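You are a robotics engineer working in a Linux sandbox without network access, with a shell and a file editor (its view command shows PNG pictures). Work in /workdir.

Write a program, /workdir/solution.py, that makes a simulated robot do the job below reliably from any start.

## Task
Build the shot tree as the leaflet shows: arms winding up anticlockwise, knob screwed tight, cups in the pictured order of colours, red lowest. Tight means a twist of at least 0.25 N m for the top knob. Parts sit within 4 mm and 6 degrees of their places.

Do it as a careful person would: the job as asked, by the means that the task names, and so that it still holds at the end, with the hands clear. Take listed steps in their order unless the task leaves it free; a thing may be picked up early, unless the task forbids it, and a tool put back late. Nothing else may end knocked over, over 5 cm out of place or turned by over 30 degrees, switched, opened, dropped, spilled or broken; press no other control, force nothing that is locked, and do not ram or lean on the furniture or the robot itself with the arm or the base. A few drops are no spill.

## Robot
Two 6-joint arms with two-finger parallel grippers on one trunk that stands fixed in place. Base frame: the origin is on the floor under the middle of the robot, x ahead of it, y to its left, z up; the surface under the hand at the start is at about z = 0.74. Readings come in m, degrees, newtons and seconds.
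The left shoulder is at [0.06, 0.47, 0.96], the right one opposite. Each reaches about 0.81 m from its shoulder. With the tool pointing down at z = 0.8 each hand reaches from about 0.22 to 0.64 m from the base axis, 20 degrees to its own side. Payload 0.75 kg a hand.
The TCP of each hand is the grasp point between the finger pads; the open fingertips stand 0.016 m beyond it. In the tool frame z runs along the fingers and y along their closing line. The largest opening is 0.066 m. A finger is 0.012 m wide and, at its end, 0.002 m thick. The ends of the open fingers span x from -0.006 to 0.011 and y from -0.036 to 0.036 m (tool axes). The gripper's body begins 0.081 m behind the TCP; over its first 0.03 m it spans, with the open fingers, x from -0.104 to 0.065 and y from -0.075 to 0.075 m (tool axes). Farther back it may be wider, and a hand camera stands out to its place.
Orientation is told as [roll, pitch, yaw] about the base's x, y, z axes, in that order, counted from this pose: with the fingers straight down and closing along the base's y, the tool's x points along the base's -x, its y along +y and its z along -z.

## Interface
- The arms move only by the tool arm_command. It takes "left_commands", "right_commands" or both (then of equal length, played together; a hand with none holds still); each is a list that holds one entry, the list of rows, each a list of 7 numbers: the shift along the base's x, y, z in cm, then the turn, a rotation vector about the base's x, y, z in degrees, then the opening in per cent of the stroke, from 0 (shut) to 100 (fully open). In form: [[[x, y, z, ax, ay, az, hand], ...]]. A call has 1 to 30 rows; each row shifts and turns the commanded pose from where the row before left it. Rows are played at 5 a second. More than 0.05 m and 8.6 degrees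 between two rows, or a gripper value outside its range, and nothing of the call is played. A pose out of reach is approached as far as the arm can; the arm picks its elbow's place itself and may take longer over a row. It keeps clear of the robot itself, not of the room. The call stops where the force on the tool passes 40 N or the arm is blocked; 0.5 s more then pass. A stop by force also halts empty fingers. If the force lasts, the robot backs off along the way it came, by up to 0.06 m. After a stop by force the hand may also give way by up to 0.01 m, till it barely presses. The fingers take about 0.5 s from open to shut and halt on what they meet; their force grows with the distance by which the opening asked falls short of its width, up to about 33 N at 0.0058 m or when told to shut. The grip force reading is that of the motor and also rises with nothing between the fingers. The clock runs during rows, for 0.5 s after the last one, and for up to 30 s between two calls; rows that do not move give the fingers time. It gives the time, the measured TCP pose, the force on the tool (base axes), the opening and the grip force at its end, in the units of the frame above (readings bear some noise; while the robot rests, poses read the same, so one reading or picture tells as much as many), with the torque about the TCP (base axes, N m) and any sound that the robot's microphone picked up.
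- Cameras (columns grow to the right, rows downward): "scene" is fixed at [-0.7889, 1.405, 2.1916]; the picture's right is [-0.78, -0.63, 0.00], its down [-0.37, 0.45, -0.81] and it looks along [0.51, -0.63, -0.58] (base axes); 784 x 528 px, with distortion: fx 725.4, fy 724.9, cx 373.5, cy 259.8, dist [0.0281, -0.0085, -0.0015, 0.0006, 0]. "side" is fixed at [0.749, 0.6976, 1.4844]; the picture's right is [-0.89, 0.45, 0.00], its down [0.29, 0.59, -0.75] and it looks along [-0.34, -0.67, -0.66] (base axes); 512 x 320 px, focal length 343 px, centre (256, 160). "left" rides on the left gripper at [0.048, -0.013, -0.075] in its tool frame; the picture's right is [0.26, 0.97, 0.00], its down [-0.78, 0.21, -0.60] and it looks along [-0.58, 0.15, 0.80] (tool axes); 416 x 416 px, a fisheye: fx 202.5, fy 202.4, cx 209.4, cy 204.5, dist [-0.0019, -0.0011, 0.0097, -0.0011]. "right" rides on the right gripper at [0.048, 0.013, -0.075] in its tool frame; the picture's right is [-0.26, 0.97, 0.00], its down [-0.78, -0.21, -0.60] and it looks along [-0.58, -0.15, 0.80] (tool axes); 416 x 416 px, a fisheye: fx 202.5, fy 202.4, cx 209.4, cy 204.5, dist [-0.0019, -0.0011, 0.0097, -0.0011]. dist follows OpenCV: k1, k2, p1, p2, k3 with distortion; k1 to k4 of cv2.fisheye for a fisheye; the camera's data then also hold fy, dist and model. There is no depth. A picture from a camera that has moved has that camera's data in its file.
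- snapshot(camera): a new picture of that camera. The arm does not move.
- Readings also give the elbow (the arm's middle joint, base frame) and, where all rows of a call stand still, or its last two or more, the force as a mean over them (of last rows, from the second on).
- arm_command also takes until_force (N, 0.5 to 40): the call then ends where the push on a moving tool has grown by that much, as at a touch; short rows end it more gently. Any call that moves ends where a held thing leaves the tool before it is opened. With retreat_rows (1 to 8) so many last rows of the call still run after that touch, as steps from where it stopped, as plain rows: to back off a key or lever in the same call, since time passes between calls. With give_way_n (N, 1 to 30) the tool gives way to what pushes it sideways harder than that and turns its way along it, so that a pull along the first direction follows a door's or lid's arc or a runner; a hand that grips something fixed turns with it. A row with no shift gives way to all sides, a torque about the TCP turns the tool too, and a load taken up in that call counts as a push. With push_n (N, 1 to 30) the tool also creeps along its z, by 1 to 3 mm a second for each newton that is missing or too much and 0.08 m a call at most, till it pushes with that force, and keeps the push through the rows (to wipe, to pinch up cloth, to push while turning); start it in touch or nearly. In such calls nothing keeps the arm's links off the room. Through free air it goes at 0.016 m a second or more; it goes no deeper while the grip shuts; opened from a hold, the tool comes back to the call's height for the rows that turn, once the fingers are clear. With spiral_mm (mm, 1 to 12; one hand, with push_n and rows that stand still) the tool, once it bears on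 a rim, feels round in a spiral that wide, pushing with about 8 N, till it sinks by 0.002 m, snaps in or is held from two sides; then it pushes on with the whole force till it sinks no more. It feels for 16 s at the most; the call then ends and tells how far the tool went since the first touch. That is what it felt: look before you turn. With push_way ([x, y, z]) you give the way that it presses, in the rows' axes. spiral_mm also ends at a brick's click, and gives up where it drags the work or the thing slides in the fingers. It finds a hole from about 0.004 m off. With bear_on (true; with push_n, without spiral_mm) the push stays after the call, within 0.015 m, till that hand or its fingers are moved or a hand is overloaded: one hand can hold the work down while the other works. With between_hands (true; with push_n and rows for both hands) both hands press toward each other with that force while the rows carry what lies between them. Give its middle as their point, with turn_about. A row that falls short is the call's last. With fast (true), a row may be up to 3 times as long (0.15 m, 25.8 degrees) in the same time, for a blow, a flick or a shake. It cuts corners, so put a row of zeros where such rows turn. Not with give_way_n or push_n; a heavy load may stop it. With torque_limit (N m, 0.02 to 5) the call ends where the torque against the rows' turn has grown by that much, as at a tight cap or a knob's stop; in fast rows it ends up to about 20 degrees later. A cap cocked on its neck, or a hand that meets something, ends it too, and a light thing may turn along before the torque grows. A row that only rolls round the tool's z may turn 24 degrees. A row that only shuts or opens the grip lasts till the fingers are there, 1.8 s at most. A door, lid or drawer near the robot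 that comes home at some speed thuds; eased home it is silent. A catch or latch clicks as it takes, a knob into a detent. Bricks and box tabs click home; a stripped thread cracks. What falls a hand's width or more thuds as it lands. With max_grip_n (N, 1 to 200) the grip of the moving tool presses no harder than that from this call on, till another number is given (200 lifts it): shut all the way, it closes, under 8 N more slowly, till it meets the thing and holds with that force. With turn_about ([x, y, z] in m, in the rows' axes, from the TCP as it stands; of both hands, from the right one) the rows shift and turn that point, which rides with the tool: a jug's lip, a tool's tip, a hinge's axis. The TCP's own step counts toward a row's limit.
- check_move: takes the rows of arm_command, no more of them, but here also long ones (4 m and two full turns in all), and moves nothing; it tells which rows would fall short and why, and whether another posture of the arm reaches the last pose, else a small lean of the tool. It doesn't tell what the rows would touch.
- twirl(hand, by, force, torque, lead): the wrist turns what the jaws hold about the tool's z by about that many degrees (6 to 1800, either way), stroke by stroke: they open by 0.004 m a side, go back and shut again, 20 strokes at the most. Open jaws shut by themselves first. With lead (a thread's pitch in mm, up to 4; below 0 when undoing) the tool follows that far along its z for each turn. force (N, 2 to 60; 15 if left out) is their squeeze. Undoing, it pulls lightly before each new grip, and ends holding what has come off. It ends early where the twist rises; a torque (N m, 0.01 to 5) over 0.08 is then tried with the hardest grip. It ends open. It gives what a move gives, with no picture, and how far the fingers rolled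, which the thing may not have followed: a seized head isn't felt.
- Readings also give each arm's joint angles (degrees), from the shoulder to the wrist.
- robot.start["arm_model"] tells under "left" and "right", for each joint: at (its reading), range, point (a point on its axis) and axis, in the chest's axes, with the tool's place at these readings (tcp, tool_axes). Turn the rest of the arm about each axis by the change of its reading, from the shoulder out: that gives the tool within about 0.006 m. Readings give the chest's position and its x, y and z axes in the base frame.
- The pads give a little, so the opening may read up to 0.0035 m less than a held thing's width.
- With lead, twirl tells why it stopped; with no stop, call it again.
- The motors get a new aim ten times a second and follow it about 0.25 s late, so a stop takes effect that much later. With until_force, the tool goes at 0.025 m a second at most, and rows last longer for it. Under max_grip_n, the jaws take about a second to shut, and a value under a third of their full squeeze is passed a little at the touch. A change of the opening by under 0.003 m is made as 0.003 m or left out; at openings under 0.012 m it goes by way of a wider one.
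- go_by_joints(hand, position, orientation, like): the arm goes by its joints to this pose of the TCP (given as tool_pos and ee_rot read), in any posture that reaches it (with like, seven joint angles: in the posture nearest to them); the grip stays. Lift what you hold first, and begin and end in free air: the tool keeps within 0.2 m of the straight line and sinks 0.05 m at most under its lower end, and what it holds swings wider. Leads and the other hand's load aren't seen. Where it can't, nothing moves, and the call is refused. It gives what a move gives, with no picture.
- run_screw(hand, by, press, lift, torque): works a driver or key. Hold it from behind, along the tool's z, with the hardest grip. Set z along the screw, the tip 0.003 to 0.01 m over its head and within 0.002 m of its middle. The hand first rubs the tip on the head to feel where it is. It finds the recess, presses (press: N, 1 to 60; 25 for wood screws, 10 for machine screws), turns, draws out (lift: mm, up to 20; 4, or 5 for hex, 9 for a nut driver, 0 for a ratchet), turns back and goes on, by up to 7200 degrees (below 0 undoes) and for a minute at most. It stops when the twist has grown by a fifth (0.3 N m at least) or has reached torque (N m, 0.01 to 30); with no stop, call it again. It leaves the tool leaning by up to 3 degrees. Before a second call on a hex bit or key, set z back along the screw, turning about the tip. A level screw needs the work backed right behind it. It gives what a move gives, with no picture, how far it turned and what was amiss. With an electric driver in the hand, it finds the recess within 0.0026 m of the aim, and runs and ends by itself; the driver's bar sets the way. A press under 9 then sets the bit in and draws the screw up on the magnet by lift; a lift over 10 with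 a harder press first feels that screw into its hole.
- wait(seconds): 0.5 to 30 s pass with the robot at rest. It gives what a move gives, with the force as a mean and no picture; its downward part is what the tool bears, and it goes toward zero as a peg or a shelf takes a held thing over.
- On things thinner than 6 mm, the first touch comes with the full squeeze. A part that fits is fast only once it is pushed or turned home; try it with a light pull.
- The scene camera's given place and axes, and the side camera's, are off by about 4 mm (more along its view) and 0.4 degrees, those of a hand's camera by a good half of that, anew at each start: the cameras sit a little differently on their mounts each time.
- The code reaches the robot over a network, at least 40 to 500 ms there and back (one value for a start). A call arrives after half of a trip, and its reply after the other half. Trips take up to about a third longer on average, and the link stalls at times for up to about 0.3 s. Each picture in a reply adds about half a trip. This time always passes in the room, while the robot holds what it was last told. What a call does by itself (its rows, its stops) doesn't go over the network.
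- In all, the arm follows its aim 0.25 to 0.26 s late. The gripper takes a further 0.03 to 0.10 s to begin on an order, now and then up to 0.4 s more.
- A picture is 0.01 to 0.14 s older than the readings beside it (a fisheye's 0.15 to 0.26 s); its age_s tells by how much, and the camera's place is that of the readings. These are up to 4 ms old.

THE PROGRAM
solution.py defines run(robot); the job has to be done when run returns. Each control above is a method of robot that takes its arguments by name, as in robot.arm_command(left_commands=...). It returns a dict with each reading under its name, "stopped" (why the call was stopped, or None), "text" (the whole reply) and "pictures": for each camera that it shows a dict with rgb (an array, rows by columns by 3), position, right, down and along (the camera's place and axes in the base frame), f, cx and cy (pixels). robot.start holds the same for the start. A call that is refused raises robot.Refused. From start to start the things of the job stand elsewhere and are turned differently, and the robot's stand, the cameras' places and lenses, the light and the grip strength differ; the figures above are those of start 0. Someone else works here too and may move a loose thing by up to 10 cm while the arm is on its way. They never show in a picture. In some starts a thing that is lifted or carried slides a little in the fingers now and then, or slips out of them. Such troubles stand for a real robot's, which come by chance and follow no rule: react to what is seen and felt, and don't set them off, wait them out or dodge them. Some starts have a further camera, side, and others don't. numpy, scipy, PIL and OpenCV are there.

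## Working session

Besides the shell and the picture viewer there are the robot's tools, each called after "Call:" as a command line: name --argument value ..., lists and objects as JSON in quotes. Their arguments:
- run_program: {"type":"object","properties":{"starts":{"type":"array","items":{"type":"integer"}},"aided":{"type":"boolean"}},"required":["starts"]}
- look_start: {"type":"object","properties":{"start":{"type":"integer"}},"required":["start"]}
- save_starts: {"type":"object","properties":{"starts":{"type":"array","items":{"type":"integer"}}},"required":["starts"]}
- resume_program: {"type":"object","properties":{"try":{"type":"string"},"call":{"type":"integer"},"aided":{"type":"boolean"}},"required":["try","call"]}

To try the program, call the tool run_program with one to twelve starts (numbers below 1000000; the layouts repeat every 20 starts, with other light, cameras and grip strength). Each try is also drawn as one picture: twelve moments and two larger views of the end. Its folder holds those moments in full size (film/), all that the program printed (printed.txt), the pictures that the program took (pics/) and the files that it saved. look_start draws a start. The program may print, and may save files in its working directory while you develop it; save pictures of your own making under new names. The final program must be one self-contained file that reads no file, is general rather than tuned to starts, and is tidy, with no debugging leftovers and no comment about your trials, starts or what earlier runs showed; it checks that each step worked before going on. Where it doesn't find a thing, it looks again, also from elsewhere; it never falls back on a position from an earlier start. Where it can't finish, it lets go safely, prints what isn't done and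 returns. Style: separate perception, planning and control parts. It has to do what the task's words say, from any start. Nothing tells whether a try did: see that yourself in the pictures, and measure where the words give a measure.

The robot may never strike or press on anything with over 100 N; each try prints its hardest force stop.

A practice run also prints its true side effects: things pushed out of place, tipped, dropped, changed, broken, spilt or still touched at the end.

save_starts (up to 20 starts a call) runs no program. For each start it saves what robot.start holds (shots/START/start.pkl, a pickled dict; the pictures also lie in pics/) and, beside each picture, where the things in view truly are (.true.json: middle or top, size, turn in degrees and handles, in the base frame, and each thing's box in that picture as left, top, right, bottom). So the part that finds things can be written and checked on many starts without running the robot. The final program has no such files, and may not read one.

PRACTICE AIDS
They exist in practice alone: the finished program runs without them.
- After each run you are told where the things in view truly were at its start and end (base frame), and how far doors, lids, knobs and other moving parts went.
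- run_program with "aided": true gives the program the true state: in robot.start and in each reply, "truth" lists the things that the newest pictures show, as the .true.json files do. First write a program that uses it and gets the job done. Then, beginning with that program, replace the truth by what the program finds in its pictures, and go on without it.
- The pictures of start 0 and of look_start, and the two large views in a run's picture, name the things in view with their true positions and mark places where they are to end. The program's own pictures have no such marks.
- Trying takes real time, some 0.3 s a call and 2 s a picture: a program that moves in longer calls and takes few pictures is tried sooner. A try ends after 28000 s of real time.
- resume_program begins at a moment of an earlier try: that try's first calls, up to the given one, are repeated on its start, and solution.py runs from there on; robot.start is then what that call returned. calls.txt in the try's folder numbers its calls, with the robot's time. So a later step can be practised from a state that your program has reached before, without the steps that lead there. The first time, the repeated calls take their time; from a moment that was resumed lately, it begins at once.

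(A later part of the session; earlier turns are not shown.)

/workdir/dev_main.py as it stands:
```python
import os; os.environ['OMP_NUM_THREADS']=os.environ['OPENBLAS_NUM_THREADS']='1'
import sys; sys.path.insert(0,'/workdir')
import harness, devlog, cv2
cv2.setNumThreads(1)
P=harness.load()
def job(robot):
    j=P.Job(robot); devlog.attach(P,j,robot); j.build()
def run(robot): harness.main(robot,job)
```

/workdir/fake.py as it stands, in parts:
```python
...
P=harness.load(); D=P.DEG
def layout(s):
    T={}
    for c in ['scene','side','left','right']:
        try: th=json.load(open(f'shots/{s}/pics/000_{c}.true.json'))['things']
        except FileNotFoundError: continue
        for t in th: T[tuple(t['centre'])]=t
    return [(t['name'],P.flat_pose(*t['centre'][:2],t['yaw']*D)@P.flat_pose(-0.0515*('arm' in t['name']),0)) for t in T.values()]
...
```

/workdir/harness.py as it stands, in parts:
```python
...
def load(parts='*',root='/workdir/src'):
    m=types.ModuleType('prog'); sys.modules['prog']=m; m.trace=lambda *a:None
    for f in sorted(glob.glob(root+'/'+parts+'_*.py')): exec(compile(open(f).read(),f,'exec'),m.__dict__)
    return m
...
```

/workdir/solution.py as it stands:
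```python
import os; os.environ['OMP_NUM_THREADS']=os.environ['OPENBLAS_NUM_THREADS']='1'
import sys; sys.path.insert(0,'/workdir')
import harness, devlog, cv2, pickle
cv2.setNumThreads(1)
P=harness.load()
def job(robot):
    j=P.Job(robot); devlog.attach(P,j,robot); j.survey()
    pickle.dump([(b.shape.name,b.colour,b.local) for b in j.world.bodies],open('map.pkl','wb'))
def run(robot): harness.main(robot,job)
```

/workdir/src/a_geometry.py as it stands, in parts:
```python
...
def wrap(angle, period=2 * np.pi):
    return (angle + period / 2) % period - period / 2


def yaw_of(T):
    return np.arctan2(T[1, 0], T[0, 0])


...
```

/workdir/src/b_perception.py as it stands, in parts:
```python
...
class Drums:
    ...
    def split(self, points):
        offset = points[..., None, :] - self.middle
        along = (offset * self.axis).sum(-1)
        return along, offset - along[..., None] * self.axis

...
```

Call:
run_program --starts '[24,26,27,28,29,30,31,32,33,34]'

```text
start 24: the program ran to its end; ended at 118 s after 45 calls; force stops 0; side effects: none; picture: runs/026_start24/film.png
truly, at the start (base frame, m): tree arm middle [0.278, 0.239, 0.75], turned -96.0 degrees; red shot cup middle [0.297, -0.514, 0.768], turned -164.0 degrees; tree arm middle [0.265, -0.369, 0.75], turned -92.0 degrees; orange shot cup middle [0.595, 0.28, 0.768], turned 106.0 degrees; tree arm middle [0.265, -0.032, 0.75], turned 125.0 degrees; yellow shot cup middle [0.596, -0.437, 0.768], turned 35.0 degrees; tree arm middle [0.335, -0.242, 0.75], turned -88.0 degrees; green shot cup middle [0.377, 0.272, 0.768], turned 137.0 degrees; tree arm middle [0.382, 0.122, 0.75], turned -106.0 degrees; teal shot cup middle [0.557, -0.326, 0.768], turned -97.0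 degrees; tree arm middle [0.453, -0.35, 0.75], turned -123.0 degrees; blue shot cup middle [0.677, 0.13, 0.768], turned -40.0 degrees; tree arm middle [0.498, 0.118, 0.75], turned -97.0 degrees; purple shot cup middle [0.572, -0.525, 0.768], turned 39.0 degrees; tree arm middle [0.404, -0.539, 0.75], turned -96.0 degrees; pink shot cup middle [0.346, 0.379, 0.768], turned 132.0 degrees
truly, at the end (base frame, m): tree arm middle [0.278, 0.239, 0.75], turned -96.0 degrees; red shot cup middle [0.297, -0.514, 0.768], turned -164.0 degrees; tree arm middle [0.265, -0.369, 0.75], turned -92.0 degrees; orange shot cup middle [0.595, 0.28, 0.768], turned 106.0 degrees; tree arm middle [0.265, -0.032, 0.75], turned 125.0 degrees; yellow shot cup middle [0.596, -0.437, 0.768], turned 35.0 degrees; tree arm middle [0.335, -0.242, 0.75], turned -88.0 degrees; green shot cup middle [0.377, 0.272, 0.768], turned 137.0 degrees; tree arm middle [0.382, 0.122, 0.75], turned -106.0 degrees; teal shot cup middle [0.557, -0.326, 0.768], turned -97.0 degrees; tree arm middle [0.453, -0.35, 0.75], turned -123.0 degrees; blue shot cup middle [0.677, 0.13, 0.768], turned -40.0 degrees; tree arm middle [0.498, 0.118, 0.75], turned -97.0 degrees; purple shot cup middle [0.572, -0.525, 0.768], turned 39.0 degrees; tree arm middle [0.404, -0.539, 0.75], turned -96.0 degrees; pink shot cup middle [0.346, 0.379, 0.768], turned 132.0 degrees
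calls 46 real 108 cpu 9

start 26: the program ran to its end; ended at 112 s after 41 calls; force stops 0; side effects: none; picture: runs/026_start26/film.png
truly, at the start (base frame, m): tree arm middle [0.365, 0.28, 0.75], turned -179.0 degrees; red shot cup middle [0.617, -0.356, 0.768], turned 123.0 degrees; tree arm middle [0.312, -0.252, 0.75], turned -67.0 degrees; orange shot cup middle [0.392, 0.383, 0.768], turned -112.0 degrees; tree arm middle [0.297, 0.035, 0.75], turned -132.0 degrees; yellow shot cup middle [0.491, -0.407, 0.768], turned 173.0 degrees; tree arm middle [0.414, -0.261, 0.75], turned 96.0 degrees; green shot cup middle [0.318, 0.388, 0.768], turned 67.0 degrees; tree arm middle [0.499, 0.168, 0.75], turned 78.0 degrees; teal shot cup middle [0.508, -0.215, 0.768], turned 9.0 degrees; tree arm middle [0.529, -0.285, 0.75], turned 0.0 degrees; blue shot cup middle [0.32, 0.169, 0.768], turned -136.0 degrees; tree arm middle [0.61, 0.14, 0.75], turned 76.0 degrees; purple shot cup middle [0.331, -0.383, 0.768], turned 116.0 degrees; tree arm middle [0.643, -0.106, 0.75], turned -111.0 degrees; pink shot cup middle [0.523, 0.373, 0.768], turned -130.0 degrees
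truly, at the end (base frame, m): tree arm middle [0.365, 0.28, 0.75], turned -179.0 degrees; red shot cup middle [0.617, -0.356, 0.768], turned 123.0 degrees; tree arm middle [0.312, -0.252, 0.75], turned -67.0 degrees; orange shot cup middle [0.392, 0.383, 0.768], turned -112.0 degrees; tree arm middle [0.297, 0.035, 0.75], turned -132.0 degrees; yellow shot cup middle [0.491, -0.407, 0.768], turned 173.0 degrees; tree arm middle [0.414, -0.261, 0.75], turned 96.0 degrees; green shot cup middle [0.318, 0.388, 0.768], turned 67.0 degrees; tree arm middle [0.499, 0.168, 0.75], turned 78.0 degrees; teal shot cup middle [0.508, -0.215, 0.768], turned 9.0 degrees; tree arm middle [0.529, -0.285, 0.75], turned 0.0 degrees; blue shot cup middle [0.32, 0.169, 0.768], turned -136.0 degrees; tree arm middle [0.61, 0.14, 0.75], turned 76.0 degrees; purple shot cup middle [0.331, -0.383, 0.768], turned 116.0 degrees; tree arm middle [0.643, -0.106, 0.75], turned -111.0 degrees; pink shot cup middle [0.523, 0.373, 0.768], turned -130.0 degrees
calls 42 real 95 cpu 9

start 27: the program ran to its end; ended at 126 s after 45 calls; force stops 0; side effects: none; picture: runs/026_start27/film.png
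truly, at the start (base frame, m): tree arm middle [0.334, 0.055, 0.75], turned -87.0 degrees; red shot cup middle [0.474, -0.42, 0.768], turned -105.0 degrees; tree arm middle [0.315, -0.308, 0.75], turned -104.0 degrees; orange shot cup middle [0.638, 0.216, 0.768], turned -128.0 degrees; tree arm middle [0.507, 0.338, 0.75], turned 85.0 degrees; yellow shot cup middle [0.541, -0.515, 0.768], turned 73.0 degrees; tree arm middle [0.403, -0.301, 0.75], turned 89.0 degrees; green shot cup middle [0.683, 0.326, 0.768], turned -113.0 degrees; tree arm middle [0.481, 0.166, 0.75], turned 102.0 degrees; teal shot cup middle [0.306, -0.449, 0.768], turned -9.0 degrees; tree arm middle [0.676, -0.105, 0.75], turned 4.0 degrees; blue shot cup middle [0.642, 0.133, 0.768], turned 124.0 degrees; tree arm middle [0.546, 0.025, 0.75], turned 169.0 degrees; purple shot cup middle [0.387, -0.52, 0.768], turned -5.0 degrees; tree arm middle [0.51, -0.294, 0.75], turned -112.0 degrees; pink shot cup middle [0.383, 0.363, 0.768], turned -16.0 degrees
truly, at the end (base frame, m): tree arm middle [0.334, 0.055, 0.75], turned -87.0 degrees; red shot cup middle [0.474, -0.42, 0.768], turned -105.0 degrees; tree arm middle [0.315, -0.308, 0.75], turned -104.0 degrees; orange shot cup middle [0.638, 0.216, 0.768], turned -128.0 degrees; tree arm middle [0.507, 0.338, 0.75], turned 85.0 degrees; yellow shot cup middle [0.541, -0.515, 0.768], turned 73.0 degrees; tree arm middle [0.403, -0.301, 0.75], turned 89.0 degrees; green shot cup middle [0.683, 0.326, 0.768], turned -113.0 degrees; tree arm middle [0.481, 0.166, 0.75], turned 102.0 degrees; teal shot cup middle [0.306, -0.449, 0.768], turned -9.0 degrees; tree arm middle [0.676, -0.105, 0.75], turned 4.0 degrees; blue shot cup middle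 [0.642, 0.133, 0.768], turned 124.0 degrees; tree arm middle [0.546, 0.025, 0.75], turned 169.0 degrees; purple shot cup middle [0.387, -0.52, 0.768], turned -5.0 degrees; tree arm middle [0.51, -0.294, 0.75], turned -112.0 degrees; pink shot cup middle [0.383, 0.363, 0.768], turned -16.0 degrees
calls 46 real 115 cpu 9

start 28: the program ran to its end; ended at 121 s after 41 calls; force stops 0; side effects: none; picture: runs/026_start28/film.png
truly, at the start (base frame, m): tree arm middle [0.495, 0.404, 0.75], turned 98.0 degrees; red shot cup middle [0.561, -0.229, 0.768], turned 177.0 degrees; tree arm middle [0.332, -0.419, 0.75], turned 3.0 degrees; orange shot cup middle [0.328, 0.339, 0.768], turned -80.0 degrees; tree arm middle [0.636, 0.416, 0.75], turned 103.0 degrees; yellow shot cup middle [0.327, -0.282, 0.768], turned 56.0 degrees; tree arm middle [0.512, -0.129, 0.75], turned 1.0 degrees; green shot cup middle [0.409, 0.264, 0.768], turned 58.0 degrees; tree arm middle [0.485, 0.192, 0.75], turned 87.0 degrees; teal shot cup middle [0.639, -0.299, 0.768], turned -25.0 degrees; tree arm middle [0.452, -0.213, 0.75], turned -22.0 degrees; blue shot cup middle [0.613, 0.242, 0.768], turned -132.0 degrees; tree arm middle [0.623, 0.101, 0.75], turned -65.0 degrees; purple shot cup middle [0.502, -0.372, 0.768], turned -4.0 degrees; tree arm middle [0.64, -0.18, 0.75], turned 78.0 degrees; pink shot cup middle [0.383, 0.125, 0.768], turned 174.0 degrees
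truly, at the end (base frame, m): tree arm middle [0.495, 0.404, 0.75], turned 98.0 degrees; red shot cup middle [0.561, -0.229, 0.768], turned 177.0 degrees; tree arm middle [0.332, -0.419, 0.75], turned 3.0 degrees; orange shot cup middle [0.328, 0.339, 0.768], turned -80.0 degrees; tree arm middle [0.636, 0.416, 0.75], turned 103.0 degrees; yellow shot cup middle [0.327, -0.282, 0.768], turned 56.0 degrees; tree arm middle [0.512, -0.129, 0.75], turned 1.0 degrees; green shot cup middle [0.409, 0.264, 0.768], turned 58.0 degrees; tree arm middle [0.485, 0.192, 0.75], turned 87.0 degrees; teal shot cup middle [0.639, -0.299, 0.768], turned -25.0 degrees; tree arm middle [0.452, -0.213, 0.75], turned -22.0 degrees; blue shot cup middle [0.613, 0.242, 0.768], turned -132.0 degrees; tree arm middle [0.623, 0.101, 0.75], turned -65.0 degrees; purple shot cup middle [0.502, -0.372, 0.768], turned -4.0 degrees; tree arm middle [0.64, -0.18, 0.75], turned 78.0 degrees; pink shot cup middle [0.383, 0.125, 0.768], turned 174.0 degrees
calls 42 real 111 cpu 9

start 29: the program ran to its end; ended at 129 s after 45 calls; force stops 0; side effects: none; picture: runs/026_start29/film.png
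truly, at the start (base frame, m): tree arm middle [0.26, -0.119, 0.75], turned -114.0 degrees; red shot cup middle [0.392, -0.547, 0.768], turned -44.0 degrees; tree arm middle [0.272, -0.334, 0.75], turned -96.0 degrees; orange shot cup middle [0.501, 0.293, 0.768], turned -30.0 degrees; tree arm middle [0.316, 0.112, 0.75], turned 145.0 degrees; yellow shot cup middle [0.604, -0.428, 0.768], turned 47.0 degrees; tree arm middle [0.356, -0.23, 0.75], turned -93.0 degrees; green shot cup middle [0.311, 0.246, 0.768], turned -142.0 degrees; tree arm middle [0.428, 0.382, 0.75], turned -168.0 degrees; teal shot cup middle [0.499, -0.419, 0.768], turned -177.0 degrees; tree arm middle [0.547, -0.211, 0.75], turned 103.0 degrees; blue shot cup middle [0.554, 0.183, 0.768], turned 88.0 degrees; tree arm middle [0.662, 0.11, 0.75], turned -106.0 degrees; purple shot cup middle [0.431, -0.198, 0.768], turned -81.0 degrees; tree arm middle [0.612, -0.036, 0.75], turned -169.0 degrees; pink shot cup middle [0.296, 0.385, 0.768], turned -91.0 degrees
truly, at the end (base frame, m): tree arm middle [0.26, -0.119, 0.75], turned -114.0 degrees; red shot cup middle [0.392, -0.547, 0.768], turned -44.0 degrees; tree arm middle [0.272, -0.334, 0.75], turned -96.0 degrees; orange shot cup middle [0.501, 0.293, 0.768], turned -30.0 degrees; tree arm middle [0.316, 0.112, 0.75], turned 145.0 degrees; yellow shot cup middle [0.604, -0.428, 0.768], turned 47.0 degrees; tree arm middle [0.356, -0.23, 0.75], turned -93.0 degrees; green shot cup middle [0.311, 0.246, 0.768], turned -142.0 degrees; tree arm middle [0.428, 0.382, 0.75], turned -168.0 degrees; teal shot cup middle [0.499, -0.419, 0.768], turned -177.0 degrees; tree arm middle [0.547, -0.211, 0.75], turned 103.0 degrees; blue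 shot cup middle [0.554, 0.183, 0.768], turned 88.0 degrees; tree arm middle [0.662, 0.11, 0.75], turned -106.0 degrees; purple shot cup middle [0.431, -0.198, 0.768], turned -81.0 degrees; tree arm middle [0.612, -0.036, 0.75], turned -169.0 degrees; pink shot cup middle [0.296, 0.385, 0.768], turned -91.0 degrees
calls 46 real 122 cpu 9

start 30: the program ran to its end; ended at 114 s after 41 calls; force stops 0; side effects: none; picture: runs/026_start30/film.png
truly, at the start (base frame, m): tree arm middle [0.301, 0.194, 0.75], turned 77.0 degrees; red shot cup middle [0.547, -0.14, 0.768], turned 2.0 degrees; tree arm middle [0.288, -0.229, 0.75], turned -101.0 degrees; orange shot cup middle [0.383, 0.357, 0.768], turned 122.0 degrees; tree arm middle [0.394, 0.207, 0.75], turned 87.0 degrees; yellow shot cup middle [0.52, -0.447, 0.768], turned 77.0 degrees; tree arm middle [0.42, -0.187, 0.75], turned -87.0 degrees; green shot cup middle [0.482, 0.401, 0.768], turned 178.0 degrees; tree arm middle [0.524, 0.216, 0.75], turned -178.0 degrees; teal shot cup middle [0.502, -0.231, 0.768], turned -31.0 degrees; tree arm middle [0.546, -0.321, 0.75], turned 11.0 degrees; blue shot cup middle [0.568, 0.423, 0.768], turned -3.0 degrees; tree arm middle [0.625, 0.114, 0.75], turned 177.0 degrees; purple shot cup middle [0.384, -0.332, 0.768], turned -176.0 degrees; tree arm middle [0.633, -0.012, 0.75], turned 63.0 degrees; pink shot cup middle [0.616, 0.335, 0.768], turned 142.0 degrees
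truly, at the end (base frame, m): tree arm middle [0.301, 0.194, 0.75], turned 77.0 degrees; red shot cup middle [0.547, -0.14, 0.768], turned 2.0 degrees; tree arm middle [0.288, -0.229, 0.75], turned -101.0 degrees; orange shot cup middle [0.383, 0.357, 0.768], turned 122.0 degrees; tree arm middle [0.394, 0.207, 0.75], turned 87.0 degrees; yellow shot cup middle [0.52, -0.447, 0.768], turned 77.0 degrees; tree arm middle [0.42, -0.187, 0.75], turned -87.0 degrees; green shot cup middle [0.482, 0.401, 0.768], turned 178.0 degrees; tree arm middle [0.524, 0.216, 0.75], turned -178.0 degrees; teal shot cup middle [0.502, -0.231, 0.768], turned -31.0 degrees; tree arm middle [0.546, -0.321, 0.75], turned 11.0 degrees; blue shot cup middle [0.568, 0.423, 0.768], turned -3.0 degrees; tree arm middle [0.625, 0.114, 0.75], turned 177.0 degrees; purple shot cup middle [0.384, -0.332, 0.768], turned -176.0 degrees; tree arm middle [0.633, -0.012, 0.75], turned 63.0 degrees; pink shot cup middle [0.616, 0.335, 0.768], turned 142.0 degrees
calls 42 real 104 cpu 9

start 31: the program ran to its end; ended at 123 s after 43 calls; force stops 0; side effects: none; picture: runs/026_start31/film.png
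truly, at the start (base frame, m): tree arm middle [0.323, 0.012, 0.75], turned -91.0 degrees; red shot cup middle [0.652, -0.467, 0.768], turned 75.0 degrees; tree arm middle [0.328, -0.334, 0.75], turned -93.0 degrees; orange shot cup middle [0.386, 0.232, 0.768], turned 69.0 degrees; tree arm middle [0.362, -0.158, 0.75], turned 58.0 degrees; yellow shot cup middle [0.467, -0.527, 0.768], turned -163.0 degrees; tree arm middle [0.427, -0.327, 0.75], turned -92.0 degrees; green shot cup middle [0.528, 0.094, 0.768], turned 138.0 degrees; tree arm middle [0.671, -0.087, 0.75], turned -79.0 degrees; teal shot cup middle [0.583, -0.513, 0.768], turned 176.0 degrees; tree arm middle [0.527, -0.302, 0.75], turned 85.0 degrees; blue shot cup middle [0.393, 0.158, 0.768], turned -153.0 degrees; tree arm middle [0.655, 0.24, 0.75], turned -27.0 degrees; purple shot cup middle [0.375, -0.457, 0.768], turned 104.0 degrees; tree arm middle [0.62, -0.339, 0.75], turned -96.0 degrees; pink shot cup middle [0.479, 0.286, 0.768], turned 1.0 degrees
truly, at the end (base frame, m): tree arm middle [0.323, 0.012, 0.75], turned -91.0 degrees; red shot cup middle [0.652, -0.467, 0.768], turned 75.0 degrees; tree arm middle [0.328, -0.334, 0.75], turned -93.0 degrees; orange shot cup middle [0.386, 0.232, 0.768], turned 69.0 degrees; tree arm middle [0.362, -0.158, 0.75], turned 58.0 degrees; yellow shot cup middle [0.467, -0.527, 0.768], turned -163.0 degrees; tree arm middle [0.427, -0.327, 0.75], turned -92.0 degrees; green shot cup middle [0.528, 0.094, 0.768], turned 138.0 degrees; tree arm middle [0.671, -0.087, 0.75], turned -79.0 degrees; teal shot cup middle [0.583, -0.513, 0.768], turned 176.0 degrees; tree arm middle [0.527, -0.302, 0.75], turned 85.0 degrees; blue shot cup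 middle [0.393, 0.158, 0.768], turned -153.0 degrees; tree arm middle [0.655, 0.24, 0.75], turned -27.0 degrees; purple shot cup middle [0.375, -0.457, 0.768], turned 104.0 degrees; tree arm middle [0.62, -0.339, 0.75], turned -96.0 degrees; pink shot cup middle [0.479, 0.286, 0.768], turned 1.0 degrees
calls 44 real 101 cpu 9

start 32: the program ran to its end; ended at 134 s after 45 calls; force stops 0; side effects: none; picture: runs/026_start32/film.png
truly, at the start (base frame, m): tree arm middle [0.303, 0.05, 0.75], turned 92.0 degrees; red shot cup middle [0.347, -0.274, 0.768], turned 132.0 degrees; tree arm middle [0.358, -0.426, 0.75], turned -117.0 degrees; orange shot cup middle [0.313, 0.208, 0.768], turned 49.0 degrees; tree arm middle [0.438, 0.029, 0.75], turned 178.0 degrees; yellow shot cup middle [0.572, -0.562, 0.768], turned -126.0 degrees; tree arm middle [0.646, -0.394, 0.75], turned 91.0 degrees; green shot cup middle [0.335, 0.323, 0.768], turned 150.0 degrees; tree arm middle [0.512, 0.165, 0.75], turned -42.0 degrees; teal shot cup middle [0.528, -0.452, 0.768], turned 119.0 degrees; tree arm middle [0.473, -0.294, 0.75], turned 93.0 degrees; blue shot cup middle [0.634, 0.019, 0.768], turned 143.0 degrees; tree arm middle [0.677, 0.146, 0.75], turned 30.0 degrees; purple shot cup middle [0.302, -0.542, 0.768], turned -9.0 degrees; tree arm middle [0.605, -0.217, 0.75], turned -106.0 degrees; pink shot cup middle [0.52, 0.354, 0.768], turned -170.0 degrees
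truly, at the end (base frame, m): tree arm middle [0.303, 0.05, 0.75], turned 92.0 degrees; red shot cup middle [0.347, -0.274, 0.768], turned 132.0 degrees; tree arm middle [0.358, -0.426, 0.75], turned -117.0 degrees; orange shot cup middle [0.313, 0.208, 0.768], turned 49.0 degrees; tree arm middle [0.438, 0.029, 0.75], turned 178.0 degrees; yellow shot cup middle [0.572, -0.562, 0.768], turned -126.0 degrees; tree arm middle [0.646, -0.394, 0.75], turned 91.0 degrees; green shot cup middle [0.335, 0.323, 0.768], turned 150.0 degrees; tree arm middle [0.512, 0.165, 0.75], turned -42.0 degrees; teal shot cup middle [0.528, -0.452, 0.768], turned 119.0 degrees; tree arm middle [0.473, -0.294, 0.75], turned 93.0 degrees; blue shot cup middle [0.634, 0.019, 0.768], turned 143.0 degrees; tree arm middle [0.677, 0.146, 0.75], turned 30.0 degrees; purple shot cup middle [0.302, -0.542, 0.768], turned -9.0 degrees; tree arm middle [0.605, -0.217, 0.75], turned -106.0 degrees; pink shot cup middle [0.52, 0.354, 0.768], turned -170.0 degrees
calls 46 real 122 cpu 9

start 33: the program ran to its end; ended at 137 s after 45 calls; force stops 0; side effects: none; picture: runs/026_start33/film.png
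truly, at the start (base frame, m): tree arm middle [0.332, 0.288, 0.75], turned 23.0 degrees; red shot cup middle [0.429, -0.375, 0.768], turned 9.0 degrees; tree arm middle [0.307, -0.153, 0.75], turned 66.0 degrees; orange shot cup middle [0.308, 0.407, 0.768], turned -117.0 degrees; tree arm middle [0.318, 0.035, 0.75], turned -78.0 degrees; yellow shot cup middle [0.56, -0.429, 0.768], turned 56.0 degrees; tree arm middle [0.417, -0.217, 0.75], turned -91.0 degrees; green shot cup middle [0.468, 0.37, 0.768], turned -164.0 degrees; tree arm middle [0.489, 0.219, 0.75], turned 91.0 degrees; teal shot cup middle [0.429, -0.499, 0.768], turned -28.0 degrees; tree arm middle [0.532, -0.248, 0.75], turned -114.0 degrees; blue shot cup middle [0.545, 0.406, 0.768], turned 86.0 degrees; tree arm middle [0.609, 0.268, 0.75], turned -44.0 degrees; purple shot cup middle [0.34, -0.33, 0.768], turned 157.0 degrees; tree arm middle [0.648, -0.031, 0.75], turned 50.0 degrees; pink shot cup middle [0.655, 0.14, 0.768], turned 44.0 degrees
truly, at the end (base frame, m): tree arm middle [0.332, 0.288, 0.75], turned 23.0 degrees; red shot cup middle [0.429, -0.375, 0.768], turned 9.0 degrees; tree arm middle [0.307, -0.153, 0.75], turned 66.0 degrees; orange shot cup middle [0.308, 0.407, 0.768], turned -117.0 degrees; tree arm middle [0.318, 0.035, 0.75], turned -78.0 degrees; yellow shot cup middle [0.56, -0.429, 0.768], turned 56.0 degrees; tree arm middle [0.417, -0.217, 0.75], turned -91.0 degrees; green shot cup middle [0.468, 0.37, 0.768], turned -164.0 degrees; tree arm middle [0.489, 0.219, 0.75], turned 91.0 degrees; teal shot cup middle [0.429, -0.499, 0.768], turned -28.0 degrees; tree arm middle [0.532, -0.248, 0.75], turned -114.0 degrees; blue shot cup middle [0.545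, 0.406, 0.768], turned 86.0 degrees; tree arm middle [0.609, 0.268, 0.75], turned -44.0 degrees; purple shot cup middle [0.34, -0.33, 0.768], turned 157.0 degrees; tree arm middle [0.648, -0.031, 0.75], turned 50.0 degrees; pink shot cup middle [0.655, 0.14, 0.768], turned 44.0 degrees
calls 46 real 125 cpu 10

start 34: the program ran to its end; ended at 115 s after 41 calls; force stops 0; side effects: none; picture: runs/026_start34/film.png
truly, at the start (base frame, m): tree arm middle [0.474, 0.28, 0.75], turned 90.0 degrees; red shot cup middle [0.306, -0.467, 0.768], turned 18.0 degrees; tree arm middle [0.285, -0.257, 0.75], turned -82.0 degrees; orange shot cup middle [0.559, 0.36, 0.768], turned 149.0 degrees; tree arm middle [0.335, 0.185, 0.75], turned 118.0 degrees; yellow shot cup middle [0.589, -0.357, 0.768], turned 52.0 degrees; tree arm middle [0.288, -0.093, 0.75], turned 126.0 degrees; green shot cup middle [0.337, 0.5, 0.768], turned -67.0 degrees; tree arm middle [0.611, 0.455, 0.75], turned -18.0 degrees; teal shot cup middle [0.384, -0.382, 0.768], turned -146.0 degrees; tree arm middle [0.535, -0.234, 0.75], turned 121.0 degrees; blue shot cup middle [0.457, 0.436, 0.768], turned 119.0 degrees; tree arm middle [0.637, 0.244, 0.75], turned -169.0 degrees; purple shot cup middle [0.414, -0.148, 0.768], turned 6.0 degrees; tree arm middle [0.632, 0.071, 0.75], turned -27.0 degrees; pink shot cup middle [0.311, 0.419, 0.768], turned -114.0 degrees
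truly, at the end (base frame, m): tree arm middle [0.474, 0.28, 0.75], turned 90.0 degrees; red shot cup middle [0.306, -0.467, 0.768], turned 18.0 degrees; tree arm middle [0.285, -0.257, 0.75], turned -82.0 degrees; orange shot cup middle [0.559, 0.36, 0.768], turned 149.0 degrees; tree arm middle [0.335, 0.185, 0.75], turned 118.0 degrees; yellow shot cup middle [0.589, -0.357, 0.768], turned 52.0 degrees; tree arm middle [0.288, -0.093, 0.75], turned 126.0 degrees; green shot cup middle [0.337, 0.5, 0.768], turned -67.0 degrees; tree arm middle [0.611, 0.455, 0.75], turned -18.0 degrees; teal shot cup middle [0.384, -0.382, 0.768], turned -146.0 degrees; tree arm middle [0.535, -0.234, 0.75], turned 121.0 degrees; blue shot cup middle [0.457, 0.436, 0.768], turned 119.0 degrees; tree arm middle [0.637, 0.244, 0.75], turned -169.0 degrees; purple shot cup middle [0.414, -0.148, 0.768], turned 6.0 degrees; tree arm middle [0.632, 0.071, 0.75], turned -27.0 degrees; pink shot cup middle [0.311, 0.419, 0.768], turned -114.0 degrees
calls 42 real 107 cpu 8
```

```bash
cd /workdir; cp dev_main.py solution.py; cat > f5.py <<'EOF'
from fake import *
import glob
np.set_printoptions(precision=3,suppress=True,linewidth=150)
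for f in sorted(glob.glob('runs/026*/map.pkl')):
    s=int(f.split('start')[1].split('/')[0]); M=pickle.load(open(f,'rb')); lay=layout(s%20)
    e=[]
    for n,T in lay:
        c=[m for m in M if (m[0]=='arm' if 'arm' in n else m[1]==n.split()[0])]
        m=min(c,key=lambda m:np.linalg.norm(m[2][:2,3]-T[:2,3])); e.append((*(m[2][:2,3]-T[:2,3])*1000,P.wrap(P.yaw_of(m[2])-P.yaw_of(T))/D*('arm' in n)))
    e=np.array(e); print(s,'post',M[0][2][:2,3],round(P.yaw_of(M[0][2])/D),'knob',M[-1][2][:2,3],'err mean',e.mean(0).round(1),'max dev',np.abs(e-e.mean(0)).max(0).round(1))
EOF
python f5.py; grep -h -E "yaw|weak|rough|search" runs/026*/out.txt | cut -c1-150
```

```text
24 post [ 0.417 -0.067] 90 knob [ 0.491 -0.204] err mean [ 1.8 -7.3 -0.2] max dev [3.4 1.9 0.6]
26 post [ 0.461 -0.016] 90 knob [ 0.332 -0.097] err mean [-3.8 -6.2 -0.1] max dev [2.2 1.8 1. ]
27 post [ 0.474 -0.115] 135 knob [ 0.332 -0.187] err mean [ 9.4 -4.5 -0.1] max dev [2.4 1.8 0.5]
28 post [ 0.466 -0.01 ] 180 knob [ 0.335 -0.06 ] err mean [1.  0.5 0.1] max dev [1.5 1.6 0.6]
29 post [ 0.418 -0.063] 90 knob [0.442 0.153] err mean [ 3.1 -3.5 -0.1] max dev [3.4 2.5 0.5]
30 post [ 0.467 -0.007] 90 knob [ 0.308 -0.073] err mean [2.2 3.4 0.2] max dev [5.4 2.4 0.9]
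31 post [ 0.518 -0.111] 136 knob [ 0.705 -0.225] err mean [ 3.2 -1.6  0.3] max dev [3.2 1.8 0.6]
32 post [ 0.474 -0.114] 135 knob [ 0.339 -0.139] err mean [ 9.2 -3.9 -0.1] max dev [1.1 1.4 0.4]
33 post [ 0.472 -0.006] 91 knob [0.343 0.207] err mean [7.6 3.6 0.4] max dev [5.5 3.3 1.3]
34 post [ 0.466 -0.009] 91 knob [0.308 0.026] err mean [1.  1.1 0.1] max dev [2.3 2.3 0.4]
   rough 60 [0.63 1.92 5.32]
yaw [ 0  2  3  5  6  5  7 14 26 31 34 34 32 23 13  7  4  1  1  1  0  0  1]
   rough 55 [0.89 2.56 4.72]
yaw [ 2  2  2  2  2  3  3  4  7  8  9 11 10  9  6  3  1  0  1  1  2  2  2]
   rough 57 [0.73 1.61 2.98]
weak yellow cup 0.4483053
yaw [ 1  1  2  4  3  5  7 10 19 29 33 34 32 24 12  6  3  2  2  1  0  0  2]
   rough 60 [0.69 1.82 6.96]
yaw [ 2  2  2  2  2  2  3  3  6  8  9 11 11 10  7  3  1  0  0  1  1  1  2]
   rough 57 [0.75 1.82 3.33]
yaw [ 0  1  2  4  5  4  5 11 23 31 33 33 30 20 10  5  3  1  1  1  0  1  0]
   rough 63 [0.7  1.56 4.54]
yaw [ 2  2  2  2  2  3  3  5  7  9 11 13 13 12  9  5  2  0  0  1  1  2  2]
   rough 51 [0.54 1.57 2.36]
yaw [ 0  1  0  1  1  2  3  6 14 20 22 23 22 19 14  8  4  2  3  2  1  1  0]
   rough 65 [0.63 1.61 5.63]
weak yellow cup 0.4443549
yaw [ 0  1  2  4  5  4  7 11 21 29 32 35 32 24 13  7  4  3  2  2  1  0  0]
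   rough 65 [0.66 1.53 5.57]
yaw [ 1  2  2  2  2  2  3  4  6  8  8 11 11 10  9  5  2  0  0  1  1  1  1]
c41 search arm
   rough 51 [1.14 2.53 6.45]
yaw [ 2  2  2  2  2  2  3  4  6  8  9  9 11 10 10  7  3  1  0  0  1  2  2]
```

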